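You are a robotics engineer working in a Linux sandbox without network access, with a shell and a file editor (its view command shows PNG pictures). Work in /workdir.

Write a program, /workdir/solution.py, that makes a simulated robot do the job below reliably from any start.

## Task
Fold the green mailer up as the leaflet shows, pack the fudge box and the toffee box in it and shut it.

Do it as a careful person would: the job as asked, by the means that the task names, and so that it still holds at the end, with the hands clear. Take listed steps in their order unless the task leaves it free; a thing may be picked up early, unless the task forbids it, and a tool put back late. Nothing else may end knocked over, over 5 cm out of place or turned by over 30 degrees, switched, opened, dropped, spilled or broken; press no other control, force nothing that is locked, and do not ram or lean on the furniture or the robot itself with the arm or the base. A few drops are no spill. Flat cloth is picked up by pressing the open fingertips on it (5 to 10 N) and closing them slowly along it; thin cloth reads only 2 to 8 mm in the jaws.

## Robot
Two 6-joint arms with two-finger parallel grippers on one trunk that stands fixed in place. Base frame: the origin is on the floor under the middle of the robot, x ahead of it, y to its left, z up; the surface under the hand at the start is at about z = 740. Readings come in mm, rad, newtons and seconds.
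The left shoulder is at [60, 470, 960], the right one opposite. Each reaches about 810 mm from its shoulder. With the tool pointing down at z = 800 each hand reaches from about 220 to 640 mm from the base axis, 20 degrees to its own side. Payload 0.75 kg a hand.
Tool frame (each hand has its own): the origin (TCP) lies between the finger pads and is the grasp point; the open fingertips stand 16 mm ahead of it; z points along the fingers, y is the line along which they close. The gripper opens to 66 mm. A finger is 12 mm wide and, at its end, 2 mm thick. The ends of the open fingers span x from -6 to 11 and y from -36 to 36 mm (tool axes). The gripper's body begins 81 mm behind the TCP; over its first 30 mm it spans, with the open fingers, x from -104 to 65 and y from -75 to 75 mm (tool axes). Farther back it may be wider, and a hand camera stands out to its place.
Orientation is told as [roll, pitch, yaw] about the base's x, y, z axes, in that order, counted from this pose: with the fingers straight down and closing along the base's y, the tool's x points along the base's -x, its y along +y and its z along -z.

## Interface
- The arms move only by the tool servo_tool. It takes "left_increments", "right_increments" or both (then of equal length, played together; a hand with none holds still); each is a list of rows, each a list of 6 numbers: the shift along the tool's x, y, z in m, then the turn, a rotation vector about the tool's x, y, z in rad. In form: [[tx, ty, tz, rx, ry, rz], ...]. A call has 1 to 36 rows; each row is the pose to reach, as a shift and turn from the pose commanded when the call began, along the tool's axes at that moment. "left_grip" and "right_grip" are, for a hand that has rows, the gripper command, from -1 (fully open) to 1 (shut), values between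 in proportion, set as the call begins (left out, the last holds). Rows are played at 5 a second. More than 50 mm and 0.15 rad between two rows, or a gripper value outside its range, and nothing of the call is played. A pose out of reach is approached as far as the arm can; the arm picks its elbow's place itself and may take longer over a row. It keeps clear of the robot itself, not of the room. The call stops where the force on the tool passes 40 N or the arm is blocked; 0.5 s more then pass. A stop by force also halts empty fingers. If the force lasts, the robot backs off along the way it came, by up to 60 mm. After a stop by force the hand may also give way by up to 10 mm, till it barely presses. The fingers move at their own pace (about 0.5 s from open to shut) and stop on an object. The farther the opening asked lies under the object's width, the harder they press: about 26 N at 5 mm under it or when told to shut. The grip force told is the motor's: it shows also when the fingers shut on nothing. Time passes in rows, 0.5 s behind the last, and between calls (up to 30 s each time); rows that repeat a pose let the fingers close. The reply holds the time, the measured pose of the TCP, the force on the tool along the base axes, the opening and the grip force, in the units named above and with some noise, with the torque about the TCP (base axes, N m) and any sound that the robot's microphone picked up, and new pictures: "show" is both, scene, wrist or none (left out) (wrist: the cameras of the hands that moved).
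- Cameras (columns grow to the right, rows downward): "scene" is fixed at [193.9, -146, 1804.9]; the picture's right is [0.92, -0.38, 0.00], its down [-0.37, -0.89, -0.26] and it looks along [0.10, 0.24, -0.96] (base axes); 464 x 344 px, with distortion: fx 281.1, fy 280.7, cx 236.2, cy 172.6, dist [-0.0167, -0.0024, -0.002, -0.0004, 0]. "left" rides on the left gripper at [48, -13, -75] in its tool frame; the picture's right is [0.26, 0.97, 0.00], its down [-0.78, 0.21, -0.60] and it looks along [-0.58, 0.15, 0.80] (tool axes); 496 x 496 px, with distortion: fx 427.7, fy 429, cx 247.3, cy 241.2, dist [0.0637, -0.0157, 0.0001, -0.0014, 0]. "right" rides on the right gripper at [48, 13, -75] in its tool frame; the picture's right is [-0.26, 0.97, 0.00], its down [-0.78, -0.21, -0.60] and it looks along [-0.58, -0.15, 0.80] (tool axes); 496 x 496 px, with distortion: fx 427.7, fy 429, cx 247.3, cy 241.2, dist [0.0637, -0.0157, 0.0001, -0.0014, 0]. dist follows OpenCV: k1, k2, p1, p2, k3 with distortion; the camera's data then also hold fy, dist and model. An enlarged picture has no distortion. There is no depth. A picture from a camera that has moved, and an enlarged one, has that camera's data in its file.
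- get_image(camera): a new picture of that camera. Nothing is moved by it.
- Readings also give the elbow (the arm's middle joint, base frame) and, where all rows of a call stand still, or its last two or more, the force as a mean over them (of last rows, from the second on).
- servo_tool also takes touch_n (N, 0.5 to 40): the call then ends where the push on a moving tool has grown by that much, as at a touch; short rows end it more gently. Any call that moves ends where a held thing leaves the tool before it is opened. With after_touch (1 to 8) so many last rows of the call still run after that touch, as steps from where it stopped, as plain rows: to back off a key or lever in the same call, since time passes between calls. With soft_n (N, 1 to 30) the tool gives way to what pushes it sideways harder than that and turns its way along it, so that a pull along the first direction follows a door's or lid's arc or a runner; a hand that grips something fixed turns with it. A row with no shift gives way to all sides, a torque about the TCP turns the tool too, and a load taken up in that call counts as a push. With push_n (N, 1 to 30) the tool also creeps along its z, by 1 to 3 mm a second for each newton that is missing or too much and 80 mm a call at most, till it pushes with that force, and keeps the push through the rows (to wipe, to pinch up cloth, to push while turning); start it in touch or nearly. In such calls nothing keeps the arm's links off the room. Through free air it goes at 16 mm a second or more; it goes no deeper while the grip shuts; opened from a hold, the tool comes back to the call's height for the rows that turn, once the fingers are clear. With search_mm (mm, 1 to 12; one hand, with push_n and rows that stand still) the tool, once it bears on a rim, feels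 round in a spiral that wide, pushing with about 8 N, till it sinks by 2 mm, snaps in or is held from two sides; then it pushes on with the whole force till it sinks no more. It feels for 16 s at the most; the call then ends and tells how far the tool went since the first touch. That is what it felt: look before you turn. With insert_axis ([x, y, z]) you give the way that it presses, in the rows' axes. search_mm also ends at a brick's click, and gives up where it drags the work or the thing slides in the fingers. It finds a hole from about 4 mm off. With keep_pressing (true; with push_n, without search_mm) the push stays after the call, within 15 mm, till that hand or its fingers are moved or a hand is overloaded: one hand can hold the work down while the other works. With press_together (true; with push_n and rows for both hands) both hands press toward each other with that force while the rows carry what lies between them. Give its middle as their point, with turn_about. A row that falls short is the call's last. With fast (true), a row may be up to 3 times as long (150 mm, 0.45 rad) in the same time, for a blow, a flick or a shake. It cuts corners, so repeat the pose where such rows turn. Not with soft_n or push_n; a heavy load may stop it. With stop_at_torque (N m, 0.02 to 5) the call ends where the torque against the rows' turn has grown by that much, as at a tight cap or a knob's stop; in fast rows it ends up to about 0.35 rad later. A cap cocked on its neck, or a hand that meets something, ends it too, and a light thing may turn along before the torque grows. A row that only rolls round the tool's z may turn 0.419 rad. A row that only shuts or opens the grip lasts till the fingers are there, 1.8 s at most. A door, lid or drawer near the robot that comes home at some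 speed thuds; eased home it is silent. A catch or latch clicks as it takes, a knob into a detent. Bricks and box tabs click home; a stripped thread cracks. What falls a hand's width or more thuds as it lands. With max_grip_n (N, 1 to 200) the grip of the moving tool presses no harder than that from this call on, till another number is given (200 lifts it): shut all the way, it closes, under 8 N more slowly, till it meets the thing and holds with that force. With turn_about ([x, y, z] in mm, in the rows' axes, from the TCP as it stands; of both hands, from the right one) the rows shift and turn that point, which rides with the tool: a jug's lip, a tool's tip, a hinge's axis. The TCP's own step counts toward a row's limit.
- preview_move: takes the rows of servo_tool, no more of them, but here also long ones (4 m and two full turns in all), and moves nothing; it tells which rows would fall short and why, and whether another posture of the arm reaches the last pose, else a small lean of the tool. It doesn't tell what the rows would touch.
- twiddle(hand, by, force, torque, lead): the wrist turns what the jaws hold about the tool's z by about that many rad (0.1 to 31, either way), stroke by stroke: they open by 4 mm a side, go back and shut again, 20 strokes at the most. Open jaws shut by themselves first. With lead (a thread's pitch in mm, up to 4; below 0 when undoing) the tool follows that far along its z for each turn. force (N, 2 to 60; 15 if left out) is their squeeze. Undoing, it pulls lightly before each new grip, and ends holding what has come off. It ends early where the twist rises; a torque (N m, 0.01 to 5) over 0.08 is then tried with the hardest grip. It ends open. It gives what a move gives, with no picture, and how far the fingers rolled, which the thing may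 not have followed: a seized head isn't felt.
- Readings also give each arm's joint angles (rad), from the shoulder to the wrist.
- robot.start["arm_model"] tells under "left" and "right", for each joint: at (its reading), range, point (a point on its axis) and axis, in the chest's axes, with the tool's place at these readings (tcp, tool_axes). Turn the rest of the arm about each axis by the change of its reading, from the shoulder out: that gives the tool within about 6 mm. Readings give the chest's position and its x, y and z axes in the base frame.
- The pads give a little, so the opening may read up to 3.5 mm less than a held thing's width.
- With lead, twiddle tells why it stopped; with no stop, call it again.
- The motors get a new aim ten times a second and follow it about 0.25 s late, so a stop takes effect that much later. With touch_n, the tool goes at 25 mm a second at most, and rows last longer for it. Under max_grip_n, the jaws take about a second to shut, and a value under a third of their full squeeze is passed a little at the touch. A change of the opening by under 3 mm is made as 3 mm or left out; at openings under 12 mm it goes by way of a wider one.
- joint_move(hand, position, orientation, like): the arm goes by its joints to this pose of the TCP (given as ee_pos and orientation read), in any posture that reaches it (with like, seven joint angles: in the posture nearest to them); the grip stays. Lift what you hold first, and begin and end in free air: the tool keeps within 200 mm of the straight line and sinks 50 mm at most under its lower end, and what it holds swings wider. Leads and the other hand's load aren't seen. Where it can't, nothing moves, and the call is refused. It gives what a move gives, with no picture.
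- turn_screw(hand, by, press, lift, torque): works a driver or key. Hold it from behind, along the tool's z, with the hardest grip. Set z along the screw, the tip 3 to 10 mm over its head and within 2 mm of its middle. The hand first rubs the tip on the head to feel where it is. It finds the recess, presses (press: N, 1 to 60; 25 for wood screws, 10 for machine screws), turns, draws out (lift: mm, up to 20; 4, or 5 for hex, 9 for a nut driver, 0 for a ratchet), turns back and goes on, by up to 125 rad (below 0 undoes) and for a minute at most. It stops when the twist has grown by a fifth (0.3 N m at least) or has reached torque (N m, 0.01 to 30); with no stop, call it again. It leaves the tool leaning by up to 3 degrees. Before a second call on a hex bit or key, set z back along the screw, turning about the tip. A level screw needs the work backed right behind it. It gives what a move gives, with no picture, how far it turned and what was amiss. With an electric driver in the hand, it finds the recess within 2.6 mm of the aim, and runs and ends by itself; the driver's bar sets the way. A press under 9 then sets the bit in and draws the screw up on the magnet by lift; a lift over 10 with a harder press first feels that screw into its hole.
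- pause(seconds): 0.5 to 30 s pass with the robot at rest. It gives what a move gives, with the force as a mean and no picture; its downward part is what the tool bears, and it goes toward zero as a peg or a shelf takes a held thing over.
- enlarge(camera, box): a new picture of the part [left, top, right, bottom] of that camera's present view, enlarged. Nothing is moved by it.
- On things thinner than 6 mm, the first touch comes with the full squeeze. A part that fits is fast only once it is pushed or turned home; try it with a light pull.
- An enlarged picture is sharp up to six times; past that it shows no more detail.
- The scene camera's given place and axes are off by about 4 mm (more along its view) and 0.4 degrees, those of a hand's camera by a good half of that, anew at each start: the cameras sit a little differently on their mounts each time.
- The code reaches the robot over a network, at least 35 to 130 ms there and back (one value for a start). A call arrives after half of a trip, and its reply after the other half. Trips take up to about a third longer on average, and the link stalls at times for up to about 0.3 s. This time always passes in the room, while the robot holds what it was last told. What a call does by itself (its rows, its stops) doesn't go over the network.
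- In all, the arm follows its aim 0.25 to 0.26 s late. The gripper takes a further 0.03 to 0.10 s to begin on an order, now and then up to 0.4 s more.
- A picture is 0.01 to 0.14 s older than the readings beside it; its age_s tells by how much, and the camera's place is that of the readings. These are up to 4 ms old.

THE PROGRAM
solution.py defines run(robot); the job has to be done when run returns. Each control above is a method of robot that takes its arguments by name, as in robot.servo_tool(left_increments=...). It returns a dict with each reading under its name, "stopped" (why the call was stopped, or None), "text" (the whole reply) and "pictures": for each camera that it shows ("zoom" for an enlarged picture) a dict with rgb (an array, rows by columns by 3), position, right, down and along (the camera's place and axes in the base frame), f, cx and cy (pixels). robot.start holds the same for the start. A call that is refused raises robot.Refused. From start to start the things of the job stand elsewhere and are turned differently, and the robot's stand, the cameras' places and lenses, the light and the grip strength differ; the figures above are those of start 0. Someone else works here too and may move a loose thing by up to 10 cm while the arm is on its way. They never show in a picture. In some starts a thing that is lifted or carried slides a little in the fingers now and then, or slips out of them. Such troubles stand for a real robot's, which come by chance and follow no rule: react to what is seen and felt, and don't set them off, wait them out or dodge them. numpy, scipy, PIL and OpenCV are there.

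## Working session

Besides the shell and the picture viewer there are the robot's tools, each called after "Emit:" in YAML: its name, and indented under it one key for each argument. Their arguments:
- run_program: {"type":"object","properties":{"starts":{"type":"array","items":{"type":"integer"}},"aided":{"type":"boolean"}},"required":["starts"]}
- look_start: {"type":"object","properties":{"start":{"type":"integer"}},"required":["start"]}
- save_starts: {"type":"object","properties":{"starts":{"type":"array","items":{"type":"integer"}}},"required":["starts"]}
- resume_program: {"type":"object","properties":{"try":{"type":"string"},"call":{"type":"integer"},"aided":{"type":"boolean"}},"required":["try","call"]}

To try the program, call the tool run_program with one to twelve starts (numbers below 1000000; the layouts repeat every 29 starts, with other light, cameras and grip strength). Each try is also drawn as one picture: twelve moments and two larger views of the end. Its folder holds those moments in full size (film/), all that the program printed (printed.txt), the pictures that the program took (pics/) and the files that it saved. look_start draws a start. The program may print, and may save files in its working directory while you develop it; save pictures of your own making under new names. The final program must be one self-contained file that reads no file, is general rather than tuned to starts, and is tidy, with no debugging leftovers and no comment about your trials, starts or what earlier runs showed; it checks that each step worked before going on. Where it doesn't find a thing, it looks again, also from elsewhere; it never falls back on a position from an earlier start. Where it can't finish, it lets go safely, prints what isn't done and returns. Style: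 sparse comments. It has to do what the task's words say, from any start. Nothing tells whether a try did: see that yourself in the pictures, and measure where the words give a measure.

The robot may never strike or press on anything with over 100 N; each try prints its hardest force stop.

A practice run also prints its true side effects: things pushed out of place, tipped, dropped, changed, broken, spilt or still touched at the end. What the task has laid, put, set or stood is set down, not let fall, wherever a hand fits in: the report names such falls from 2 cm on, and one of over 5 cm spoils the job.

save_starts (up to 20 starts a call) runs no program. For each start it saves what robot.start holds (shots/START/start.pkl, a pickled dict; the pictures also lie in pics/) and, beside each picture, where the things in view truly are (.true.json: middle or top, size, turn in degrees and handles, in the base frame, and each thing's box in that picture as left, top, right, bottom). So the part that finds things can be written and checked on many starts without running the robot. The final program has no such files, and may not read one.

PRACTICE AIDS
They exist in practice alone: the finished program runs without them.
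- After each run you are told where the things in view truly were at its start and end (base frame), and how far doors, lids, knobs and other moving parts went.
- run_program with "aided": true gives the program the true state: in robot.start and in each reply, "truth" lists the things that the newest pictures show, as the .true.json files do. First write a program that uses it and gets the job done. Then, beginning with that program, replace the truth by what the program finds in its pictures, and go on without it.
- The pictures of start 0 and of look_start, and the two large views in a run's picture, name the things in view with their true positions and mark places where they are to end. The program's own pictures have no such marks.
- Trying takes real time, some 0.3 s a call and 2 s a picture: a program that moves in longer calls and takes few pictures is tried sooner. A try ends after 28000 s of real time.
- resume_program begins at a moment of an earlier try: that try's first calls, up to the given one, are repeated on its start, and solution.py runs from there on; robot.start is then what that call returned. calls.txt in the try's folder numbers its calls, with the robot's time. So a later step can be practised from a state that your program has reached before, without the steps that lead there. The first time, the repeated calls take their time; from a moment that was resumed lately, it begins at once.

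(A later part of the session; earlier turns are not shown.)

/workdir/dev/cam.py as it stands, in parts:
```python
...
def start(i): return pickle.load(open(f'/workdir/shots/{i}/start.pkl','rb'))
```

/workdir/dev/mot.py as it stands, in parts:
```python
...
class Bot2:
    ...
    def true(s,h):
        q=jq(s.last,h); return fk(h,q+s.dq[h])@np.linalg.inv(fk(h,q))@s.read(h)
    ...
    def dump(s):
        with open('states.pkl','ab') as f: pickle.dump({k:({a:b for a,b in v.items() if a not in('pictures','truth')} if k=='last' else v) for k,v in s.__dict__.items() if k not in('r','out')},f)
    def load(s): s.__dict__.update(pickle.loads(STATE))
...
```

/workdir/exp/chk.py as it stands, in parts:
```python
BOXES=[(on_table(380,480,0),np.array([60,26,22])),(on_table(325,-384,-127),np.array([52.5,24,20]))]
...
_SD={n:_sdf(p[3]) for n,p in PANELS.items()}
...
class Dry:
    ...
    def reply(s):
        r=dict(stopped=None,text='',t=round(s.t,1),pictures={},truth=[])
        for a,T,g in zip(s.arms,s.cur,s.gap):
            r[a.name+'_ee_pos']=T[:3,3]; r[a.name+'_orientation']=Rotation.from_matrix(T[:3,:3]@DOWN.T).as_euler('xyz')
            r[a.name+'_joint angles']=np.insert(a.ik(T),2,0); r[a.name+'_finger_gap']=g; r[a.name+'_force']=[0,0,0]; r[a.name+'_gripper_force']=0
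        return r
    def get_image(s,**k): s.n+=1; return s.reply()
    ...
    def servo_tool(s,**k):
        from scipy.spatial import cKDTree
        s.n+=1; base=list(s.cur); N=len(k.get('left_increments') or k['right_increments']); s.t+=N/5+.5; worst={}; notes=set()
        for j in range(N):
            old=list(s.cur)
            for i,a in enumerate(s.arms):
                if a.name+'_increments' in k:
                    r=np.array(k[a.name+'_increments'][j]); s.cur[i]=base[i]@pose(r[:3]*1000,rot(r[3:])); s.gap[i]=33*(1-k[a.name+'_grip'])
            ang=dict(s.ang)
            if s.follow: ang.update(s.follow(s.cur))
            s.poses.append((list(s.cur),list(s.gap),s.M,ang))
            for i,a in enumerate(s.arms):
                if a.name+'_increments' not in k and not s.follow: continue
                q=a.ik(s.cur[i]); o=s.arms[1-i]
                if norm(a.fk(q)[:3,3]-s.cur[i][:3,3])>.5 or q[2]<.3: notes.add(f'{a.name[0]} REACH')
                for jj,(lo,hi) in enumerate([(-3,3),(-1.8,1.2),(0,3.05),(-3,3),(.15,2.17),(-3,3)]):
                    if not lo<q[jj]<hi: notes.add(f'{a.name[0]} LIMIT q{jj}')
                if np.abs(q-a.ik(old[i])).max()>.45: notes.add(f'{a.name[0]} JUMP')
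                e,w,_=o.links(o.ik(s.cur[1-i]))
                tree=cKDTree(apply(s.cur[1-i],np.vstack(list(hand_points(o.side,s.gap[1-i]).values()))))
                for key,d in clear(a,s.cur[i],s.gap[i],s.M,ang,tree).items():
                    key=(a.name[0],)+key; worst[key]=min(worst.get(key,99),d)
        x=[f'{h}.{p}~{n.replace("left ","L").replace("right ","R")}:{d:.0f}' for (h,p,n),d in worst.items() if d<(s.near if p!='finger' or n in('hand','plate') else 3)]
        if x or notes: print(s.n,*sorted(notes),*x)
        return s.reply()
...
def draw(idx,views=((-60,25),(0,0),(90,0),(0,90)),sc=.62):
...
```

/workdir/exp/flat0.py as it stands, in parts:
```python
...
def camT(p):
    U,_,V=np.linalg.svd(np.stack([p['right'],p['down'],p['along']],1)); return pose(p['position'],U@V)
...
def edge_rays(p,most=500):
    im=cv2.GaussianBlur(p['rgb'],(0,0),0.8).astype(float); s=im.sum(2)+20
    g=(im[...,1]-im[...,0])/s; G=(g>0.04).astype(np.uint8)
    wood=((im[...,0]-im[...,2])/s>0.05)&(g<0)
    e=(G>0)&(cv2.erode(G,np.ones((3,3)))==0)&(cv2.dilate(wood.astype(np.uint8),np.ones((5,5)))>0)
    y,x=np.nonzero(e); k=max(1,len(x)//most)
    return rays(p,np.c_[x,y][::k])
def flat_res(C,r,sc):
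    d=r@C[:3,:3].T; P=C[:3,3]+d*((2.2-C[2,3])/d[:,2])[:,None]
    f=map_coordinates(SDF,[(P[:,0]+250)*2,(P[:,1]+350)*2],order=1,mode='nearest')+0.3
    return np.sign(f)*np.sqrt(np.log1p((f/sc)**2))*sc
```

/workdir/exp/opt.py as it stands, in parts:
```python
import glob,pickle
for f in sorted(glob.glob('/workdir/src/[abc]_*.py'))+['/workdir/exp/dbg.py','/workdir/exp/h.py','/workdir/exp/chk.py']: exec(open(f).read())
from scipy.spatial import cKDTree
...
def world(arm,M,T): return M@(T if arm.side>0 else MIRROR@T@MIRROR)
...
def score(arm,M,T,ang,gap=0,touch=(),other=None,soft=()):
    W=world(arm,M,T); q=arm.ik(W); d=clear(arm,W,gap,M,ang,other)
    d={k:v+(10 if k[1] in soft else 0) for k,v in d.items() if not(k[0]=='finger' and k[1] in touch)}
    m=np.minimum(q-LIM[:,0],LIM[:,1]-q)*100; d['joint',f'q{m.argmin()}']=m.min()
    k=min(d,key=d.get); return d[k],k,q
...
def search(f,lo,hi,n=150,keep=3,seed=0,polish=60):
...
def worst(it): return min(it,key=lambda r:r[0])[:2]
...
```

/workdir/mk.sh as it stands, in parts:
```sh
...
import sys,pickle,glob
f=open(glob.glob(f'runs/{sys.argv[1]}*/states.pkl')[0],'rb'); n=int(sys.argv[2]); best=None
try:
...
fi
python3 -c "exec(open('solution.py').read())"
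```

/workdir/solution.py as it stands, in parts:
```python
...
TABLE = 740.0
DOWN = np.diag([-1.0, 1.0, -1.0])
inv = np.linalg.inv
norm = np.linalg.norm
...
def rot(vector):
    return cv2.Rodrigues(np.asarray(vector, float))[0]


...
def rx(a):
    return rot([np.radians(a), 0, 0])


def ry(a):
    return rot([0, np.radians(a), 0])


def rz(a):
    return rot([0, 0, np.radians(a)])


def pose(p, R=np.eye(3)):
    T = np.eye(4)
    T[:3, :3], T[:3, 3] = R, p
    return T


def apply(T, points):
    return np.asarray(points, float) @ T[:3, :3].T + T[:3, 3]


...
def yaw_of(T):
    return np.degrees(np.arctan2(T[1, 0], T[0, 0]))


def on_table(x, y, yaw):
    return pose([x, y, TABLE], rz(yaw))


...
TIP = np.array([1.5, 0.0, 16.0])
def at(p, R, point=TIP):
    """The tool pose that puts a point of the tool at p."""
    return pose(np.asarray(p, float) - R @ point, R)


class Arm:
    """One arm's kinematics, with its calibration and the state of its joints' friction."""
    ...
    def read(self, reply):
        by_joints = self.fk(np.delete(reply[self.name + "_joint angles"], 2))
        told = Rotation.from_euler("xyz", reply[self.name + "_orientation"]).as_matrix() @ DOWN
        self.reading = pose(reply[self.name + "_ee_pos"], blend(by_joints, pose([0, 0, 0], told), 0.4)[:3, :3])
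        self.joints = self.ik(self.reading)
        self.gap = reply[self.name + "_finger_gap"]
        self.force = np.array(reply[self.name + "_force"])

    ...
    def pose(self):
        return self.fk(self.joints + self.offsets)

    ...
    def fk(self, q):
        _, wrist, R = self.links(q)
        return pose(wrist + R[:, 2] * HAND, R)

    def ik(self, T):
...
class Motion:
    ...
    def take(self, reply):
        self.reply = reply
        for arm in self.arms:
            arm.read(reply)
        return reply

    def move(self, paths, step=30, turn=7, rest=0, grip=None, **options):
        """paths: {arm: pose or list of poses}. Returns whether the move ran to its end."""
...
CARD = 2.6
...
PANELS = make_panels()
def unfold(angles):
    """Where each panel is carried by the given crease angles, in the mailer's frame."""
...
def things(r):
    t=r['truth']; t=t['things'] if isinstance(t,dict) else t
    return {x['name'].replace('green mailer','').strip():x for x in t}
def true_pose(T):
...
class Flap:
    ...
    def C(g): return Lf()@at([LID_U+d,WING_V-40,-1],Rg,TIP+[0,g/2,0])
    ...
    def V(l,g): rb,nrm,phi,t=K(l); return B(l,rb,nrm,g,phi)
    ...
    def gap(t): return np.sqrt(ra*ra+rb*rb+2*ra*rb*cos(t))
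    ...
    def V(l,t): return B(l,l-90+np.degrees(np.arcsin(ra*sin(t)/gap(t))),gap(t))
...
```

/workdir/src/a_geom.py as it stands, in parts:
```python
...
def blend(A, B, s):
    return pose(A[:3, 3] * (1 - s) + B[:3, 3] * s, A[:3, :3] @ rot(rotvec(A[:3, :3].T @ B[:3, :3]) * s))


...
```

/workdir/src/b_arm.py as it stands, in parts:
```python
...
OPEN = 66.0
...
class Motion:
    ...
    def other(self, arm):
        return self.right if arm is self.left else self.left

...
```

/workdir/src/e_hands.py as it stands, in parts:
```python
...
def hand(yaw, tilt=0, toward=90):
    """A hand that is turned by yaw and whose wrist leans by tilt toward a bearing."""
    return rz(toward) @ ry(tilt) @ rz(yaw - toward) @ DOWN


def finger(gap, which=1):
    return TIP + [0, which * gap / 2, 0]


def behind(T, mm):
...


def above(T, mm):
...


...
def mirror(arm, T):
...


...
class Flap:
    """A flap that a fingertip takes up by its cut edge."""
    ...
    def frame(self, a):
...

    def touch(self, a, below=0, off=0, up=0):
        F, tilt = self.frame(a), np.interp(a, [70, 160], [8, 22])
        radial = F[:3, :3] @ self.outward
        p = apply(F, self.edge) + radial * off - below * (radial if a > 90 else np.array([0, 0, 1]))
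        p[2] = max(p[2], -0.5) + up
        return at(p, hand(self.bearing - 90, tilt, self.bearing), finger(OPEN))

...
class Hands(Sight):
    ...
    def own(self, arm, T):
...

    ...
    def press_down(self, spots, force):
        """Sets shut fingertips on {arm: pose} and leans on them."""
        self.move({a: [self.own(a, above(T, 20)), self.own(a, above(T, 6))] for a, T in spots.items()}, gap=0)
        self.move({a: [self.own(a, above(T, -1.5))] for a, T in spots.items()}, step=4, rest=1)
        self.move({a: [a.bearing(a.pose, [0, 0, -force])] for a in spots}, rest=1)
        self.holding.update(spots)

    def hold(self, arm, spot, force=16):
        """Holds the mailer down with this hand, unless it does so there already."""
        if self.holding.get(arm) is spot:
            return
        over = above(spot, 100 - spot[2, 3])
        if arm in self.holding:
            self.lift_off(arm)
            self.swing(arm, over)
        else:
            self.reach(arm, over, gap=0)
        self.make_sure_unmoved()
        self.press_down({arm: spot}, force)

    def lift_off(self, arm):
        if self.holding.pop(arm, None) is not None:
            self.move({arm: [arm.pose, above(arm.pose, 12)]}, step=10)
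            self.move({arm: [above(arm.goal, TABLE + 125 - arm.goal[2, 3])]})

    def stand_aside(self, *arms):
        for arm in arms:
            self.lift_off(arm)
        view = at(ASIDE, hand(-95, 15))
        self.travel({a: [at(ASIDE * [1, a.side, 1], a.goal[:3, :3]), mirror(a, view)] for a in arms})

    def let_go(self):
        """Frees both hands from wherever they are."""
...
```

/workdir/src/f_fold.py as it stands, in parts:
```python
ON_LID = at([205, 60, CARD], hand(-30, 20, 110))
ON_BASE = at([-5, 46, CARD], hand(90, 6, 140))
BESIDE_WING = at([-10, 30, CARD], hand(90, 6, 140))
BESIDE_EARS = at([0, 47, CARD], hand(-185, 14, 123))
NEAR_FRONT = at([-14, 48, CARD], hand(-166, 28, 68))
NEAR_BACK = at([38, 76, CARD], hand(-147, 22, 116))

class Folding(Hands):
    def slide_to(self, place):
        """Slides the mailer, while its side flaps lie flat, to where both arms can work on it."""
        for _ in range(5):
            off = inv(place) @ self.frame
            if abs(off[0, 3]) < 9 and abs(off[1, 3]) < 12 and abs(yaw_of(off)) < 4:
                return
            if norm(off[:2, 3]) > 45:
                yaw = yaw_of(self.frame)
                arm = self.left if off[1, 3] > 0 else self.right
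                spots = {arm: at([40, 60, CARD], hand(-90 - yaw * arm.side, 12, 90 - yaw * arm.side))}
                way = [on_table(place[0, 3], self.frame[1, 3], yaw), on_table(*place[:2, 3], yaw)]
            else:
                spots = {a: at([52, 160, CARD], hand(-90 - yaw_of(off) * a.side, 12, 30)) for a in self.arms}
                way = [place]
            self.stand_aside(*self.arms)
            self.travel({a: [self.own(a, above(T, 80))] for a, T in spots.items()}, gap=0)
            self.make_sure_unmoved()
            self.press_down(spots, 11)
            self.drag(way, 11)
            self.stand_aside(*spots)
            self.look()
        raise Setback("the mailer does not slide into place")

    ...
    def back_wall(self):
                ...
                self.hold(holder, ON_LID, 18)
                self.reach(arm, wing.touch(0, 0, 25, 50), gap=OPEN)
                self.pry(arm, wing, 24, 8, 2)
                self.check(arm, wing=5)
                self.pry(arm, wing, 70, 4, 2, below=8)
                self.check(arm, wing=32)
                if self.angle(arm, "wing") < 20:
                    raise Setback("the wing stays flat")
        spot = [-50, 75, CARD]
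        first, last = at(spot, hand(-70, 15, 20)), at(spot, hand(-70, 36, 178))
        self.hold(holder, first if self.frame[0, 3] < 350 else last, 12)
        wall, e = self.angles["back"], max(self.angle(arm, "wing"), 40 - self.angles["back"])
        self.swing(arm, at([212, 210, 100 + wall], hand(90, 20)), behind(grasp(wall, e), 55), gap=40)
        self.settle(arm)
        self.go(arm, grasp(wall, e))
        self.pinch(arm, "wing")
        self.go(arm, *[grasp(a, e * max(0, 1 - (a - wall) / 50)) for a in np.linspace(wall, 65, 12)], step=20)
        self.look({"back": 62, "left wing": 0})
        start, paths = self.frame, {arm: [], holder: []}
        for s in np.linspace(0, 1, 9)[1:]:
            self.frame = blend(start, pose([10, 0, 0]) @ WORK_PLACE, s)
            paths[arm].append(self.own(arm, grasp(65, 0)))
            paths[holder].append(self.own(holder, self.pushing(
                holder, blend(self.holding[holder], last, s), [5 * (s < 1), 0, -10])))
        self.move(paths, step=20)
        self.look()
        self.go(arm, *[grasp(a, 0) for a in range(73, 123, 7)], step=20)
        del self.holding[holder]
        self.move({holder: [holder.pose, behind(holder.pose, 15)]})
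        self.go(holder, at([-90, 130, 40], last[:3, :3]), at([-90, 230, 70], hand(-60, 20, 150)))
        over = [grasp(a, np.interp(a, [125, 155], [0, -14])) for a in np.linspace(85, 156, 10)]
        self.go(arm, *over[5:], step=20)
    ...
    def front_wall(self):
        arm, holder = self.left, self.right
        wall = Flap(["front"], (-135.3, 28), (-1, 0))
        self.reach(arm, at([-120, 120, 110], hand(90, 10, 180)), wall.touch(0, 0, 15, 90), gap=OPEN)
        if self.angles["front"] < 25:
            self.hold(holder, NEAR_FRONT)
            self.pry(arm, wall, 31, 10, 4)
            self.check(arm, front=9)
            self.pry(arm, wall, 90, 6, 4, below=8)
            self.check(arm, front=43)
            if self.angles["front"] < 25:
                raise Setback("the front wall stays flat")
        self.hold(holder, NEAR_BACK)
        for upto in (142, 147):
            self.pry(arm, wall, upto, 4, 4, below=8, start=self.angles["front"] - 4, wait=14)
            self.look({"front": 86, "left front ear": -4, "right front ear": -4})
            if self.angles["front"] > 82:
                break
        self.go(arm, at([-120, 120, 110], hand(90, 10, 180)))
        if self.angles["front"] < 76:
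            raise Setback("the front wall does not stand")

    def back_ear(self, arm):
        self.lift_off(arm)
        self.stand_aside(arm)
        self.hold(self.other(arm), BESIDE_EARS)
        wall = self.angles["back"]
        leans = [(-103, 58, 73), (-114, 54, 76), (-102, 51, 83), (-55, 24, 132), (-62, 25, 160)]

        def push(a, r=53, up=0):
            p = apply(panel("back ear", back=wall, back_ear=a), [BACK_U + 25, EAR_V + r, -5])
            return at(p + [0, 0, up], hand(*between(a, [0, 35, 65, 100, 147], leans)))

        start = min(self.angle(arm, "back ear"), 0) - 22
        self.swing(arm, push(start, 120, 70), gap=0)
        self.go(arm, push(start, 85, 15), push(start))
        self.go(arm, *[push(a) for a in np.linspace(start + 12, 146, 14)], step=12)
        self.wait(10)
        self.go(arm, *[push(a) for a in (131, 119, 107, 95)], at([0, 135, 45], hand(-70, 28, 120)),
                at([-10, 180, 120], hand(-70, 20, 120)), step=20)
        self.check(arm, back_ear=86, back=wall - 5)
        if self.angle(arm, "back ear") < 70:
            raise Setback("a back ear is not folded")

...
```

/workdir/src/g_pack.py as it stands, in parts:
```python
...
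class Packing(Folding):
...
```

```bash
cd /workdir; python3 - <<'E'
s=open('src/e_hands.py').read()
s=s.replace("if self.holding.get(arm) is spot:","if np.array_equal(self.holding.get(arm), spot):")
open('src/e_hands.py','w').write(s)
s=open('src/f_fold.py').read()
s=s.replace('''            if norm(off[:2, 3]) > 45:
                yaw = yaw_of(self.frame)
                arm = self.left if off[1, 3] > 0 else self.right
                spots = {arm: at([40, 60, CARD], hand(-90 - yaw * arm.side, 12, 90 - yaw * arm.side))}
                way''','''            yaw = yaw_of(self.frame)
            upright = {a: rz(-yaw * a.side) @ hand(-165, 12, 45) for a in self.arms}
            if norm(off[:2, 3]) > 45:
                arm = self.left if off[1, 3] > 0 else self.right
                spots = {arm: at([40, 50, CARD], upright[arm])}
                way''').replace("hand(-90 - yaw_of(off) * a.side, 12, 30)) for a in self.arms}","upright[a]) for a in self.arms}")
open('src/f_fold.py','w').write(s)
E
cat > exp/aid0.py <<'E'

import pickle, time
def f1(a): return np.round(np.asarray(a,float),1).tolist()
class Tap:
    def __init__(s,r): s._r=r; s.n=0; s.start=r.start; s.Refused=r.Refused; s.out=open('log.txt','w'); s.T={}
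    def __getattr__(s,k):
        f=getattr(s._r,k)
        def g(**a):
            r=f(**a); s.n+=1
            x=[l for l in r['text'].split('\n') if not l.startswith(('t:','left_','right_','chest','left joints','right joints','stops so far'))]
            if x and k not in('get_image','enlarge'): log(f'>>',' / '.join(x)[:160])
            if r.get('pictures'):
                t=r.get('truth') or []; t=t['things'] if isinstance(t,dict) else t
                for y in t: y['n']=s.n; s.T[y['name'].replace('green mailer','').strip()]=y
            if 'left_force' in r: s.F=[max(a,norm(r[h+'_force'])) for a,h in zip(getattr(s,'F',[0,0]),('left','right'))]
            return r
        return g
def log(*a): print(f'#{TAP.n}',*a,file=TAP.out,flush=True)
def tap(r):
    global TAP; TAP=Tap(r); return TAP
NAMES={'front':'front wall','back':'back wall','lid':'lid','tuck':'tuck flap'}
REF={'front wall':(-66.5,0),'back wall':(66.5,0)}
for s_,n_ in ((1,'left'),(-1,'right')):
    REF[n_+' outer wall']=(0,108.3*s_)
    for k_,v_ in (('front ear',)*2,('back ear',)*2,('outer','outer wall'),('top','wall top'),('inner','inner wall'),('wing','lid wing')): NAMES[n_+' '+k_]=n_+' '+v_
def true_state(T):
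    A={k:T[v]['now'] for k,v in NAMES.items() if v in T}; m=T.get(''); M=None
    if m: M=on_table(*m['centre'][:2],m['yaw']+90)
    P=np.array([REF[n] for n in REF if n in T]+([(0,0)] if m else [])); Q=np.array([T[n]['pivot'][:2] for n in REF if n in T]+([m['centre'][:2]] if m else []))
    if len(P)>=3:
        a,c=P-P.mean(0),Q-Q.mean(0); y=np.degrees(np.arctan2((a[:,0]*c[:,1]-a[:,1]*c[:,0]).sum(),(a*c).sum())); M=on_table(*(Q.mean(0)-rz(y)[:2,:2]@P.mean(0)),y)
    return M,A
def fmt(M,A):
    def a(n): return '%d'%round(A[n]) if n in A else '-'
    return (f'({M[0,3]:.0f},{M[1,3]:.0f},{yaw_of(M):.1f})' if M is not None else '()')+f" F{a('front')} B{a('back')} l{a('lid')} t{a('tuck')}"+''.join(f" |e{a(d+' front ear')},{a(d+' back ear')} s{a(d+' outer')},{a(d+' top')},{a(d+' inner')} w{a(d+' wing')}" for d in ('left','right'))
def pack_pic(p): return dict({k:v for k,v in p.items() if k!='rgb'},png=cv2.imencode('.png',p['rgb'])[1])
def record(b,kind,pics,n0,**k):
    T={n:x for n,x in TAP.T.items() if x['n']>n0}
    arms={a.name:dict(joints=a.joints,reading=a.reading,offsets=a.offsets,mount=a.mount,gap=a.gap,holding=a in getattr(b,'holding',{})) for a in b.arms}
    with open('looks.pkl','ab') as f: pickle.dump(dict(n=TAP.n,kind=kind,step=getattr(b,'step_name',''),frame=b.frame,angles=dict(b.angles),pics={c:pack_pic(p) for c,p in pics.items()},arms=arms,truth=T,**k),f)
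    return T
def mark(b,tag=''):
    st={k:v for k,v in b.__dict__.items() if k not in('robot','reply','left','right','arms','holding')}
    with open('states.pkl','ab') as f: pickle.dump(dict(n=TAP.n,st=st,arms=[a.__dict__ for a in b.arms],holding={a.name:T for a,T in b.holding.items()}),f)
    log('MARK',tag,'t',round(b.reply['t']),'Fmax',np.round(getattr(TAP,'F',[0,0])).tolist()); TAP.F=[0,0]
def resume(b):
    s=pickle.loads(STATE); b.__dict__.update(s['st']); TAP.n=s['n']
    for a,d in zip(b.arms,s['arms']): a.__dict__.update(d)
    b.holding={getattr(b,n):T for n,T in s['holding'].items()}
STATE=None
E
cat > exp/stub.py <<'E'

exec_flat=1
E
sed -n '1,$p' exp/flat0.py >> exp/stub.py; echo >> exp/stub.py
cat >> exp/stub.py <<'E'
class Sight(Motion):
    def __init__(self,robot):
        super().__init__(robot); self.angles={n:0. for n in PANELS if n!='base'}; self.frame=on_table(290,0,0); self.scene=robot.start['pictures']['scene']; self.seen=False
    def zoom(self,P,margin=50):
        p=self.scene; q=apply(inv(camT(p)),P); xy=q[:,:2]/q[:,2:]*p['f']+[p['cx'],p['cy']]; m=margin*p['f']/q[:,2].mean()
        lo=np.maximum(xy.min(0)-m,0); hi=np.minimum(xy.max(0)+m,p['rgb'].shape[1::-1])
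        return self.robot.enlarge(camera='scene',box=[int(x) for x in (*lo,*hi)])['pictures']['zoom']
    def look(self,expected={}):
        n0=TAP.n; self.angles.update(expected); pics={}
        if not self.seen:
            pics['scene']=self.robot.get_image(camera='scene')['pictures']['scene']; M,_=true_state(TAP.T); self.frame=M; self.seen=True
        Fr=unfold(self.angles); pics['zoom']=self.zoom(np.vstack([apply(self.frame@Fr[n],np.c_[p[3],np.zeros(len(p[3]))]) for n,p in PANELS.items()]))
        for a in self.arms: pics[a.name]=self.take(self.robot.get_image(camera=a.name))['pictures'][a.name]
        M,A=true_state(record(self,'look',pics,n0,expected=dict(expected)))
        if M is not None: self.frame=M
        self.angles.update(A); log('  ',fmt(M,A))
    def find_box(self,name,arm=None):
        n0=TAP.n; pics={}
        if arm is None: pics['scene']=self.robot.get_image(camera='scene')['pictures']['scene']
        else: pics[arm.name]=self.take(self.robot.get_image(camera=arm.name))['pictures'][arm.name]
        x=TAP.T.get(name+' box')
        if x: pics['zoom']=self.zoom(np.array([x['centre']],float),130)
        record(self,'box',pics,n0,box=name); x=TAP.T[name+' box']; log('  ',name,x['centre'],x['yaw'],x.get('tilt'),'fresh' if x['n']>n0 else 'OLD',f1(apply(inv(self.frame),x['centre'])[:2]))
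        return on_table(*x['centre'][:2],x['yaw'])
    def calibrate(self):
        self.look(); V=[]; M=self.frame; C=on_table(np.clip(M[0,3],285,310),np.clip(M[1,3],-50,50),0)
        for p,R in (([0,150,110],DOWN),([90,200,90],rz(50)@DOWN),([20,170,100],rx(-40)@DOWN),([120,140,120],rz(-60)@rx(-10)@DOWN),([-20,190,100],rz(15)@rx(-35)@ry(20)@DOWN),([160,130,130],ry(-15)@DOWN)):
            n0=TAP.n; self.move({a:[C@mirror(a,pose(p,R))] for a in self.arms},step=40,turn=8,rest=1,show='wrist',gap=OPEN); record(self,'cal',self.reply['pictures'],n0)
            for i,a in enumerate(self.arms):
                pic=self.reply['pictures'][a.name]; V.append((i,a.joints,inv(a.reading)@camT(pic),edge_rays(pic,250)))
        self.look()
        if norm(M[:3,3]-self.frame[:3,3])>3: log('MOVED during calibration'); return self.calibrate()
        sig=np.r_[10,10,3,[1,1,1,2,2,4,2,2,2,.3,.3,.3]*2]
        def res(z,sc):
            I=inv(M@pose([z[0],z[1],0],rz(z[2]))); out=[z/sig*sc*.7]
            for i,q,X,e in V:
                y=z[3+12*i:15+12*i]
                if len(e): out.append(flat_res(I@self.arms[i].fk(q+np.radians(y[:6]))@X@pose(y[6:9],rot(np.radians(y[9:]))),e,sc))
            return np.concatenate(out)
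        z=np.zeros(27)
        for sc in (15,6,2,1): o=least_squares(res,z,args=(sc,),max_nfev=25,x_scale=sig); z=o.x
        log('cal',f1(z[:3]),f1(z[3:9]),f1(z[15:21]),round(np.median(np.abs(o.fun)),2))
        for i,a in enumerate(self.arms):
            y=z[3+12*i:15+12*i]; q=a.ik(a.goal)-a.offsets; a.offsets=np.radians(y[:6]); a.mount=pose(y[6:9],rot(np.radians(y[9:]))); a.goal=a.fk(q+a.offsets)
E
cat > exp/aid1.py <<'E'

def run(robot):
    job=Packing(tap(robot)); job.at=0
    if STATE: resume(job)
    steps=job.steps()
    for i in range(job.at,min(len(steps),LAST+1)):
        name,step=steps[i]; job.at=i; job.step_name=name; mark(job,f'{i} {name}')
        for attempt in range(TRIES):
            try: step(); break
            except Setback as why:
                log('SETBACK',name,'|',why,[(f1(apply(inv(job.frame)@a.pose,TIP)),np.round(a.force).tolist(),a.gap) for a in job.arms]); job.look()
                try: job.let_go()
                except Setback as why: log('LETGO',why)
                job.look()
        else: print('gave up at',name); return
    job.at=i+1; mark(job,'end'); job.look(); print('done')
LAST=99; TRIES=2
E
cat > mk2.sh <<'E'
#!/bin/bash
# mk2.sh SIGHTFILE "python tail" [run call]
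cd /workdir; cat src/a_*.py src/b_*.py src/c_*.py exp/aid0.py $1 src/e_*.py src/f_*.py src/g_*.py exp/aid1.py > solution.py; echo -e "$2" >> solution.py
if [ -n "$3" ]; then python3 - $3 $4 >> solution.py <<'P'
import sys,pickle,glob
f=open(glob.glob(f'runs/{sys.argv[1]}*/states.pkl')[0],'rb'); n=int(sys.argv[2]); best=None
try:
    while 1:
        s=pickle.load(f)
        if s['n']==n: best=s
except EOFError: pass
assert best
print('STATE=',repr(pickle.dumps(best)))
P
fi
python3 -c "exec(open('solution.py').read())"
E
chmod +x mk2.sh
cat > exp/dry.py <<'E'
import sys,glob,pickle,inspect,functools,json
for f in sorted(glob.glob('/workdir/src/[abc]_*.py')): exec(open(f).read())
from scipy.spatial import cKDTree
SW=BOXES; exec(open('/workdir/exp/chk.py').read()); BOXES=SW
hand_points=functools.lru_cache(None)(hand_points)
START=int(sys.argv[1]); lo,hi=int(sys.argv[2]),int(sys.argv[3])
TT={}
for c in('scene','left','right'): TT.update({t['name']:t for t in json.load(open(f'/workdir/shots/{START}/pics/000_{c}.true.json'))['things']})
class Sight(Motion):
    def __init__(s,r):
        super().__init__(r); s.angles={n:0. for n in PANELS if n!='base'}; m=TT['green mailer']; s.frame=on_table(*m['centre'][:2],m['yaw']+90)
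        s.box={n:on_table(*TT[n+' box']['centre'][:2],TT[n+' box']['yaw']) for n in BOXES}
    def look(s,e={}): s.angles.update(e)
    def find_box(s,n,arm=None): return s.box[n]
    def calibrate(s): pass
for f in sorted(glob.glob('/workdir/src/[efg]_*.py')): exec(compile(open(f).read(),f,'exec'))
Arm.lead=lambda s,q:np.zeros(6); Arm.bearing=lambda s,T,F:T; Packing.still_held=lambda *a:None
_park=Packing.park
def park(s,n):
    k=R.n; _park(s,n)
    if R.n>k: s.box[n]=on_table(PARKING_X,np.sign(s.box[n][1,3])*PARKING_Y,0)
Packing.park=park
def clear2(arm,T,gap,M,ang,other):
    out={}; Fr=unfold(ang)
    for part,P in hand_points(arm.side,round(gap)).items():
        W=apply(T,P); out[part,'table']=W[:,2].min()-TABLE
        out[part,'plate']=np.hypot(np.maximum(W[:,0]-182,0),np.maximum(W[:,2]-832,0)).min()
        low=W[W[:,2]<TABLE+30]
        if len(low) and 0<job.at<13: R.low=max(R.low,np.abs(low[:,1]).max())
        for n in PANELS:
            Q=apply(inv(M@Fr[n]),W); i=np.clip(np.round(Q[:,:2]+[400,450]).astype(int),0,899)
            out[part,n]=np.hypot(_SD[n][i[:,0],i[:,1]],np.maximum(np.abs(Q[:,2]-CARD/2)-CARD/2,0)).min()
        out[part,'hand']=other.query(W,distance_upper_bound=30)[0].min()
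    return out
class Dry2(Dry):
    low=0
    def servo_tool(s,**k):
        s.n+=1; base=list(s.cur); N=len(k.get('left_increments') or k['right_increments']); s.t+=N/5+.5; worst={}; notes=set()
        st=[f for f in inspect.stack(0)]; transit=any(f.function in('travel','lift_off') for f in st); where=[f'{f.function}:{f.lineno}' for f in st if 'f_fold' in f.filename or 'g_pack' in f.filename][0]
        for j in range(N):
            old=list(s.cur)
            for i,a in enumerate(s.arms):
                if a.name+'_increments' in k:
                    r=np.array(k[a.name+'_increments'][j]); s.cur[i]=base[i]@pose(r[:3]*1000,rot(r[3:])); s.gap[i]=max(1.8,33*(1-k[a.name+'_grip']))
            s.poses.append((list(s.cur),list(s.gap),job.frame,dict(job.angles)))
            if not lo<=job.at<=hi: continue
            for i,a in enumerate(s.arms):
                if a.name+'_increments' not in k: continue
                q=a.ik(s.cur[i]); o=s.arms[1-i]
                if norm(a.fk(q)[:3,3]-s.cur[i][:3,3])>.5 or q[2]<.4: notes.add(f'{a.name[0]} REACH')
                for jj,(l,h) in enumerate([(-3,3),(-1.8,1.22),(0,3.05),(-3,3),(.15,2.17),(-3.05,3.05)]):
                    if not l<q[jj]<h: notes.add(f'{a.name[0]} LIMIT q{jj}')
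                if np.abs(q-a.ik(old[i])).max()>.45: notes.add(f'{a.name[0]} JUMP')
                tree=cKDTree(apply(s.cur[1-i],np.vstack(list(hand_points(o.side,round(s.gap[1-i])).values()))))
                for key,d in clear2(a,s.cur[i],s.gap[i],job.frame,job.angles,tree).items():
                    key=(a.name[0],)+key; worst[key]=min(worst.get(key,99),d)
        x=[f'{h}.{p}~{n.replace("left ","L").replace("right ","R")}:{d:.0f}' for (h,p,n),d in worst.items() if d<10 and(p!='finger' or n in('hand','plate') or transit and d<6)]
        if x or notes: print(where,'T' if transit else '',len(s.poses),*sorted(notes),*x[:7])
        return s.reply()
    def pause(s,seconds): s.t+=seconds; return s.reply()
DRY=R=Dry2(pickle.load(open(f'/workdir/shots/{START}/start.pkl','rb'))); job=Packing(R)
for i,(name,step) in enumerate(job.steps()[:hi+1]):
    job.at=i
    if i>=lo: print('==',i,name,round(R.t),round(R.low))
    step()
print(R.t,R.n)
if len(sys.argv)>4: draw(eval(sys.argv[4]))
E
time python3 exp/dry.py 9 0 15
```

```text
== 0 laying out the work 0 0
slide_to:32 T 156 r.finger~table:1 r.finger~base:0
slide_to:32 T 219 l.finger~table:1 l.finger~Louter:0
slide_to:32 T 226 r.finger~table:1 r.finger~Router:0
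== 1 the back wall 68 0
back_wall:71 T 352 r.finger~table:-1 r.finger~lid:0
back_wall:90  477 r.rail~plate:5
== 2 the front wall 152 249
front_wall:113 T 649 r.finger~table:-2 r.finger~base:0
front_wall:113 T 657 r.rail~lid:0 r.rail~tuck:0 r.cam~Rwing:0
front_wall:113  661 r.rail~lid:0 r.rail~tuck:3 r.cam~Rwing:0
front_wall:113  664 r.rail~lid:0 r.body~Rwing:10 r.cam~Rback ear:4 r.cam~Rwing:1
front_wall:113  666 r.rail~lid:0 r.body~Rwing:10 r.cam~Rback ear:4 r.cam~Rwing:4
front_wall:115  668 l.cam~hand:10
front_wall:115  675 l.cam~hand:3
front_wall:115  696 l.cam~hand:5
front_wall:115  708 l.cam~hand:8
== 3 the left back ear 219 249
back_ear:126 T 750 r.rail~lid:0 r.body~Rwing:10 r.finger~table:-0 r.finger~base:0 r.cam~Rback ear:4 r.cam~Rwing:0
back_ear:126 T 754 r.rail~lid:0 r.rail~tuck:0 r.cam~Rwing:0
back_ear:126 T 762 r.rail~tuck:9 r.cam~lid:10 r.cam~Rwing:2
back_ear:137  816 l.rail~lid:6 l.rail~Lwing:5 l.big~hand:6
back_ear:139  830 l.rail~Lwing:4
== 4 the left front ear 258 276
== 5 the right back ear 286 276
back_ear:124 T 906 r.finger~table:-0 r.finger~base:0
back_ear:137  1043 r.big~hand:8
== 6 the right front ear 333 284
== 7 leaning the lid back 361 284
lid_back:182 T 1187 l.finger~table:-0 l.finger~base:0
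lid_back:184  1255 l.rail~Lwing:6 l.big~tuck:5
== 8 the right side wall 396 284
curl_side:223  1438 r.rail~hand:2 r.body~hand:4
side_wall:250  1507 r.rail~Rinner:5
side_wall:250  1509 r.rail~Rinner:0
side_wall:251  1513 r.rail~Rinner:2
side_wall:255  1517 r.rail~Rinner:2
== 9 the left side wall 476 354
side_wall:237 T 1530 l.finger~table:0 l.finger~base:0
curl_side:223  1725 l.rail~hand:2 l.body~hand:4
side_wall:250  1794 l.rail~Linner:4
side_wall:250  1796 l.rail~Linner:0
side_wall:251  1800 l.rail~Linner:2
side_wall:255  1804 l.rail~Linner:2
== 10 the tuck flap 565 354
== 11 the left wing 608 354
wing:293 T 1959 r.finger~table:0 r.finger~base:0
wing:305 T 1995 l.finger~Lwing:3
wing:307  2020 l.rail~Lwing:1 l.cam~Lwing:2
wing:309  2024 l.rail~Lwing:0 l.cam~Lwing:0
wing:309  2027 l.rail~Lwing:0 l.cam~Lwing:0
wing:311  2029 l.rail~Lwing:1 l.cam~Lwing:0
wing:312  2042 l.rail~Lwing:1 l.cam~Lwing:5
== 12 the right wing 641 354
wing:291 T 2045 r.finger~table:0 r.finger~base:0
wing:307  2195 r.rail~Rwing:1 r.cam~Rwing:2
wing:309  2199 r.rail~Rwing:0 r.cam~Rwing:4
wing:309  2202 r.rail~Rwing:0 r.cam~Rwing:2
wing:311  2204 r.rail~Rwing:0 r.cam~Rwing:0
wing:312  2217 r.rail~Rwing:3 r.cam~Rwing:5
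== 13 packing the toffee box 694 354
bring:51 T 2220 l.finger~table:0 l.finger~base:0
== 14 packing the fudge box 730 354
== 15 shutting the lid 759 354
tuck_in:136  2658 l.cam~tuck:3
tuck_in:137  2664 l.rail~lid:8 l.cam~tuck:1
tuck_in:139  2666 l.rail~lid:8 l.rail~Lwing:8 l.cam~tuck:0
tuck_in:139  2668 l.rail~lid:8 l.rail~Lwing:8 l.cam~tuck:0
tuck_in:139  2671 l.rail~lid:8 l.rail~Lwing:7 l.cam~tuck:0 l.cam~Lwing:9
tuck_in:139  2672 l.rail~lid:8 l.rail~Lwing:7 l.cam~tuck:0 l.cam~Lwing:7
tuck_in:140  2685 l.rail~lid:8 l.rail~Lwing:7 l.cam~tuck:0 l.cam~Lwing:9
shut:151 T 2688 r.finger~lid:4 r.finger~Router:0 r.finger~Rtop:0 r.finger~Rinner:0 r.finger~Rwing:3
827.0000000000008 324
real	0m25.249s
user	0m25.100s
sys	0m0.220s
```

```bash
cd /workdir; cat > /tmp/s2.py <<'E'
exec(open('/workdir/exp/opt.py').read())
BOXES=[]; _h=hand
Sight=Motion; exec(open('/workdir/src/e_hands.py').read())
M=on_table(400,0,0)
for v in (28,10):
  fl=Flap(['front'],(-135.3,v),(-1,0))
  def tr_(aa): return cKDTree(np.vstack([apply(world(L,M,fl.touch(a,8)),np.vstack(list(hand_points(1,66).values()))) for a in aa]))
  for tag,aa,fr,ulim in (('lift',(30,60,75,90),90,(-25,0)),('over',(90,105,120,135,146),148,(5,45))):
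    t=tr_(aa); print(v,tag,[ (lambda r:(round(r[0]),r[1]))(score(L,M,fl.touch(a,8),A(back=88,lid=2,front=a),gap=66,touch=('front',))) for a in (aa[0],aa[-1])])
    def f(x): return worst([score(R,M,at([x[3],x[4],CARD],hand(*x[:3])),A(back=89,lid=2,front=fr),touch=('base','table'),other=t)])
    search(f,[-230,0,30,ulim[0],35],[100,40,170,ulim[1],62 if tag=='lift' else 85],n=250,keep=3,polish=70)
E
python3 /tmp/s2.py
```

```text
28 lift [(26, ('finger', 'table')), (41, ('joint', 'q5'))]
[-181, 26, 85, -19, 62] 16.2 ('rail', 'hand')
[-206, 26, 75, -23, 60] 12.2 ('finger', 'front')
[91, 14, 122, -12, 51] 13.9 ('rail', 'front')
28 over [(41, ('joint', 'q5')), (14, ('rail', 'lid'))]
[-180, 17, 160, 28, 64] 2.0 ('rail', 'hand')
[-4, 31, 86, 10, 76] 1.0 ('finger', 'front')
[-151, 18, 110, 16, 73] 1.0 ('finger', 'front')
10 lift [(26, ('finger', 'table')), (40, ('joint', 'q5'))]
[-221, 32, 83, -18, 61] 12.0 ('big', 'right front ear')
[57, 14, 105, -10, 56] 3.9 ('cam', 'hand')
[-184, 25, 64, -16, 39] 2.1 ('rail', 'hand')
10 over [(40, ('joint', 'q5')), (14, ('rail', 'lid'))]
[-4, 28, 92, 15, 71] 2.4 ('rail', 'hand')
[-182, 7, 85, 35, 65] 1.1 ('body', 'hand')
[-180, 15, 155, 26, 63] 1.1 ('rail', 'hand')
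```

```bash
cd /workdir; sed -i 's/for v in (28,10)/for v in (45,60)/; s/\[-230,0,30,ulim\[0\],35\]/[-230,0,30,ulim[0],30]/; s/62 if tag==.lift. else 85/50 if tag=="lift" else 66/; s/n=250/n=400/' /tmp/s2.py; python3 /tmp/s2.py
```

```text
45 lift [(26, ('finger', 'table')), (41, ('joint', 'q5'))]
[-187, 37, 74, -25, 49] 12.0 ('big', 'right front ear')
[-173, 14, 102, -6, 40] 8.8 ('rail', 'hand')
[-171, 13, 134, -8, 49] 9.2 ('rail', 'hand')
45 over [(41, ('joint', 'q5')), (14, ('rail', 'lid'))]
[-181, 4, 81, 35, 51] 1.5 ('cam', 'lid')
[-168, 14, 159, 26, 51] 1.4 ('rail', 'hand')
[-152, 18, 108, 16, 60] 1.1 ('finger', 'front')
60 lift [(26, ('finger', 'table')), (35, ('finger', 'left front ear'))]
[-168, 11, 98, -3, 44] 12.4 ('rail', 'hand')
[-174, 10, 145, -1, 48] 14.9 ('rail', 'hand')
[88, 7, 99, -23, 34] 13.7 ('finger', 'front')
60 over [(35, ('finger', 'left front ear')), (14, ('rail', 'lid'))]
[-182, 18, 157, 28, 48] 2.0 ('rail', 'hand')
[-180, 9, 83, 35, 54] 1.9 ('cam', 'lid')
[-92, 11, 103, 10, 57] 0.8 ('big', 'hand')
```

```bash
cd /workdir; cat > /tmp/s2.py <<'E'
exec(open('/workdir/exp/opt.py').read())
BOXES=[]
Sight=Motion; exec(open('/workdir/src/e_hands.py').read())
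M=on_table(400,0,0)
def P(a,v,lean,tend):
    fl=Flap(['front'],(-135.3,v),(-1,0)); p=apply(fl.touch(a,8),finger(66)); return at(p,rx(-np.interp(a,[70,130],[0,lean]))@hand(90,np.interp(a,[70,146],[8,tend]),180),finger(66))
for v,lean,tend in ((45,20,28),(45,28,34),(55,20,34)):
    aa=(90,105,120,135,146)
    t=cKDTree(np.vstack([apply(world(L,M,P(a,v,lean,tend)),np.vstack(list(hand_points(1,66).values()))) for a in aa]))
    print(v,lean,tend,[ (lambda r:(round(r[0]),r[1]))(score(L,M,P(a,v,lean,tend),A(back=88,lid=2,front=a),gap=66,touch=('front',))) for a in aa])
    def f(x): return worst([score(R,M,at([x[3],x[4],CARD],hand(*x[:3])),A(back=89,lid=2,front=148),touch=('base','table'),other=t)])
    search(f,[-200,5,80,15,40],[-130,35,180,42,75],n=200,keep=2,polish=100)
E
python3 /tmp/s2.py
```

```text
45 20 28 [(40, ('joint', 'q5')), (35, ('joint', 'q4')), (18, ('joint', 'q4')), (5, ('joint', 'q4')), (3, ('joint', 'q4'))]
[-180, 26, 180, 42, 50] 5.1 ('finger', 'front')
[-179, 20, 176, 33, 56] 4.4 ('finger', 'front')
45 28 34 [(37, ('joint', 'q5')), (20, ('joint', 'q4')), (-2, ('joint', 'q4')), (-12, ('joint', 'q4')), (-6, ('joint', 'q4'))]
[-180, 26, 180, 42, 50] 5.1 ('finger', 'front')
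[-179, 20, 176, 33, 56] 4.4 ('finger', 'front')
55 20 34 [(37, ('joint', 'q5')), (27, ('joint', 'q5')), (7, ('joint', 'q5')), (3, ('joint', 'q4')), (4, ('joint', 'q4'))]
[-180, 26, 180, 42, 50] 5.1 ('finger', 'front')
[-179, 20, 176, 33, 56] 4.4 ('finger', 'front')
```

```bash
cd /workdir; python3 - <<'E'
s=open('/tmp/s2.py').read()
s=s.replace('((45,20,28),(45,28,34),(55,20,34))','((45,0,26),(45,6,32),(58,6,30))').replace("    search(f,[-200,5,80,15,40],[-130,35,180,42,75],n=200,keep=2,polish=100)","    for x in ([-179,21,176,34,58],[-179,22,165,34,62],[-179,26,178,42,66],[-179,19,150,26,62]): print(x,f(x))\n    t=cKDTree(np.vstack([apply(world(L,M,P(a,v,lean,tend)),np.vstack(list(hand_points(1,66).values()))) for a in (30,60,75,90)]))\n    for x in ([-174,14,125,-10,48],[-174,18,110,-12,48]): print('lift',x,score(R,M,at([x[3],x[4],CARD],hand(*x[:3])),A(back=89,lid=2,front=90),touch=('base','table'),other=t)[:2])")
open('/tmp/s2.py','w').write(s)
E
python3 /tmp/s2.py
```

```text
45 0 26 [(38, ('joint', 'q5')), (35, ('joint', 'q5')), (30, ('joint', 'q5')), (24, ('joint', 'q5')), (18, ('joint', 'q5'))]
[-179, 21, 176, 34, 58] (np.float64(3.488944896730343), ('rail', 'hand'))
[-179, 22, 165, 34, 62] (np.float64(1.2157118902798556), ('rail', 'hand'))
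[-179, 26, 178, 42, 66] (np.float64(4.015455898259217), ('finger', 'front'))
[-179, 19, 150, 26, 62] (np.float64(0.0), ('finger', 'front'))
lift [-174, 14, 125, -10, 48] (np.float64(5.963717350693605), ('rail', 'hand'))
lift [-174, 18, 110, -12, 48] (np.float64(3.921910552512905), ('rail', 'hand'))
45 6 32 [(36, ('joint', 'q5')), (28, ('joint', 'q5')), (18, ('joint', 'q5')), (4, ('joint', 'q5')), (0, ('joint', 'q5'))]
[-179, 21, 176, 34, 58] (np.float64(4.0570871720370745), ('finger', 'front'))
[-179, 22, 165, 34, 62] (np.float64(3.0), ('finger', 'front'))
[-179, 26, 178, 42, 66] (np.float64(4.015455898259217), ('finger', 'front'))
[-179, 19, 150, 26, 62] (np.float64(0.0), ('finger', 'front'))
lift [-174, 14, 125, -10, 48] (np.float64(5.963717350693605), ('rail', 'hand'))
lift [-174, 18, 110, -12, 48] (np.float64(4.629475491467223), ('rail', 'hand'))
58 6 30 [(37, ('finger', 'left front ear')), (31, ('joint', 'q5')), (22, ('joint', 'q5')), (9, ('joint', 'q5')), (-2, ('joint', 'q5'))]
[-179, 21, 176, 34, 58] (np.float64(4.0570871720370745), ('finger', 'front'))
[-179, 22, 165, 34, 62] (np.float64(3.0), ('finger', 'front'))
[-179, 26, 178, 42, 66] (np.float64(4.015455898259217), ('finger', 'front'))
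[-179, 19, 150, 26, 62] (np.float64(0.0), ('finger', 'front'))
lift [-174, 14, 125, -10, 48] (np.float64(5.942095978557318), ('rail', 'hand'))
lift [-174, 18, 110, -12, 48] (np.float64(10.83084342228155), ('rail', 'hand'))
```

```bash
cd /workdir; python3 - <<'E'
s=open('src/e_hands.py').read()
s=s.replace("over = above(spot, 100 - spot[2, 3])","over = behind(spot, (105 - spot[2, 3]) / -spot[2, 2])")
s=s.replace("self.move({a: [self.own(a, above(T, 20)), self.own(a, above(T, 6))] for a, T in spots.items()}, gap=0)","self.move({a: [self.own(a, behind(T, 22)), self.own(a, above(T, 6))] for a, T in spots.items()}, gap=0)")
s=s.replace("self.move({arm: [above(arm.goal, TABLE + 125 - arm.goal[2, 3])]})","self.move({arm: [behind(arm.goal, (TABLE + 125 - arm.goal[2, 3]) / -arm.goal[2, 2])]})")
s=s.replace("np.interp(a, [70, 160], [8, 22])","np.interp(a, [70, 146], [8, 26])")
s=s.replace('''        for arm in arms:
            self.lift_off(arm)
        view''','''        for arm in arms:
            self.lift_off(arm)
        view''')
s=s.replace('''    def lift_off(self, arm):
        if self.holding.pop(arm, None) is not None:
            self.move({arm: [arm.pose, above(arm.pose, 12)]}, step=10)
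            self.move({arm: [behind(arm.goal, (TABLE + 125 - arm.goal[2, 3]) / -arm.goal[2, 2])]})

    def stand_aside(self, *arms):
        for arm in arms:
            self.lift_off(arm)
''','''    def lift_off(self, *arms):
        arms = [arm for arm in arms if self.holding.pop(arm, None) is not None]
        if arms:
            self.move({a: [a.pose, above(a.pose, 8)] for a in arms}, step=8)
            self.move({a: [behind(a.goal, (TABLE + 125 - a.goal[2, 3]) / -a.goal[2, 2])] for a in arms})

    def stand_aside(self, *arms):
        self.lift_off(*arms)
''')
open('src/e_hands.py','w').write(s)
s=open('src/f_fold.py').read()
s=s.replace("at([-14, 48, CARD], hand(-166, 28, 68))","at([-16, 54, CARD], hand(-178, 22, 95))").replace("at([38, 76, CARD], hand(-147, 22, 116))","at([38, 63, CARD], hand(-179, 23, 177))")
s=s.replace("(-135.3, 28)","(-135.3, 48)").replace("at([-5, 46, CARD], hand(90, 6, 140))","at([-5, 46, CARD], hand(90, 10, 120))").replace("at([0, 47, CARD], hand(-185, 14, 123))","at([-3, 49, CARD], hand(-185, 15, 123))")
s=s.replace("blend(self.holding[holder], last, s)","blend(self.holding[holder], last, s * s)")
s=s.replace("        self.lift_off(arm)\n        self.stand_aside(arm)\n","        self.stand_aside(arm)\n").replace("            self.lift_off(arm)\n            self.stand_aside(arm)\n","            self.stand_aside(arm)\n")
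open('src/f_fold.py','w').write(s)
s=open('exp/dry.py').read()
s=s.replace("any(f.function in('travel','lift_off') for f in st)","any(f.function in('travel',) for f in st)")
open('exp/dry.py','w').write(s)
E
python3 exp/dry.py 9 0 9 | grep -v "side_wall:2[45]"; for s in 1 18 21 7; do python3 exp/dry.py $s 0 0 | grep -v ==; done
```

```text
== 0 laying out the work 0 0
== 1 the back wall 65 0
back_wall:90  464 r.rail~plate:5
== 2 the front wall 149 249
front_wall:113  650 r.big~front:6
front_wall:113  652 r.big~front:6
== 3 the left back ear 215 249
back_ear:125  734 r.big~front:2
back_ear:136  796 l.rail~lid:6 l.rail~Lwing:5
back_ear:138  810 l.rail~Lwing:4
== 4 the left front ear 253 276
== 5 the right back ear 281 276
== 6 the right front ear 325 284
== 7 leaning the lid back 353 284
lid_back:183  1217 l.rail~Lwing:6 l.big~tuck:5
== 8 the right side wall 388 284
== 9 the left side wall 470 354
556.2 226
51.0 28
50.599999999999994 28
65.3 37
64.49999999999999 37
```

```bash
cd /workdir; cat > /tmp/s2.py <<'E'
exec(open('/workdir/exp/opt.py').read())
BOXES=[]
Sight=Motion; exec(open('/workdir/src/e_hands.py').read())
M=on_table(400,0,0)
for v in (48,62):
    fl=Flap(['front'],(-135.3,v),(-1,0))
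    t=cKDTree(np.vstack([apply(world(L,M,fl.touch(a,8)),np.vstack(list(hand_points(1,66).values()))) for a in (90,105,120,135,146)]))
    def f(x): return worst([score(R,M,at([x[3],x[4],CARD],hand(*x[:3])),A(back=87,lid=1,front=a),touch=('base','table'),other=t if a==148 else None) for a in (50,62,148)])
    search(f,[-195,8,90,20,45],[-140,24,180,40,80],n=150,keep=3,polish=80)
E
python3 /tmp/s2.py
```

```text
[-148, 17, 160, 36, 64] 4.0 ('finger', 'front')
[-146, 20, 154, 40, 72] 4.0 ('finger', 'front')
[-161, 17, 168, 35, 58] 3.6 ('cam', 'lid')
[-149, 17, 180, 37, 68] 4.5 ('finger', 'front')
[-146, 20, 154, 40, 72] 4.0 ('finger', 'front')
[-180, 19, 176, 34, 77] 6.1 ('cam', 'lid')
```

```bash
cd /workdir; sed -i 's/at(\[38, 63, CARD\], hand(-179, 23, 177))/at([37, 66, CARD], hand(-148, 18, 158))/; s/spot = \[-50, 75, CARD\]/spot = [-46, 75, CARD]/; s/hand(-70, 15, 20)/hand(-70, 19, 20)/' src/f_fold.py; python3 exp/dry.py 9 1 3; ./mk2.sh exp/stub.py "" && echo built
```

```text
== 1 the back wall 65 0
back_wall:90  463 r.rail~plate:5
== 2 the front wall 148 249
front_wall:113 T 643 r.big~hand:2
front_wall:113  647 r.rail~lid:9 r.big~hand:1 r.cam~lid:10 r.cam~Rwing:8
front_wall:113  650 r.rail~lid:9 r.cam~lid:9 r.cam~Rwing:7
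front_wall:113  652 r.rail~lid:9 r.cam~lid:9 r.cam~Rwing:7
front_wall:115  654 l.cam~hand:2
front_wall:115  661 l.cam~hand:0
front_wall:115  682 l.cam~hand:1
front_wall:115  694 l.cam~hand:1
== 3 the left back ear 215 249
back_ear:125  734 r.rail~lid:9 r.cam~lid:9 r.cam~Rwing:7
back_ear:136  799 l.rail~lid:6 l.rail~Lwing:5
back_ear:138  813 l.rail~Lwing:4
253.60000000000008 106
built
```

```bash
cd /workdir; sed -i 's/for a in (90,105,120,135,146)/for a in (35,55,72,90,105,120,135,146)/; s/for v in (48,62)/for v in (50,62)/; s/\[-195,8,90,20,45\],\[-140,24,180,40,80\]/[-215,8,110,20,50],[-165,24,200,40,82]/' /tmp/s2.py; python3 /tmp/s2.py; python3 exp/dry.py 9 1 1 "[455,459,463]" >/dev/null
```

```text
[-180, 17, 188, 31, 79] 5.7 ('cam', 'lid')
[-178, 17, 186, 32, 72] 5.1 ('rail', 'hand')
[-180, 19, 183, 34, 78] 6.0 ('big', 'front')
[-181, 14, 177, 27, 76] 5.0 ('finger', 'front')
[-179, 18, 185, 32, 79] 5.8 ('cam', 'lid')
[-180, 19, 184, 34, 81] 6.0 ('big', 'front')
```

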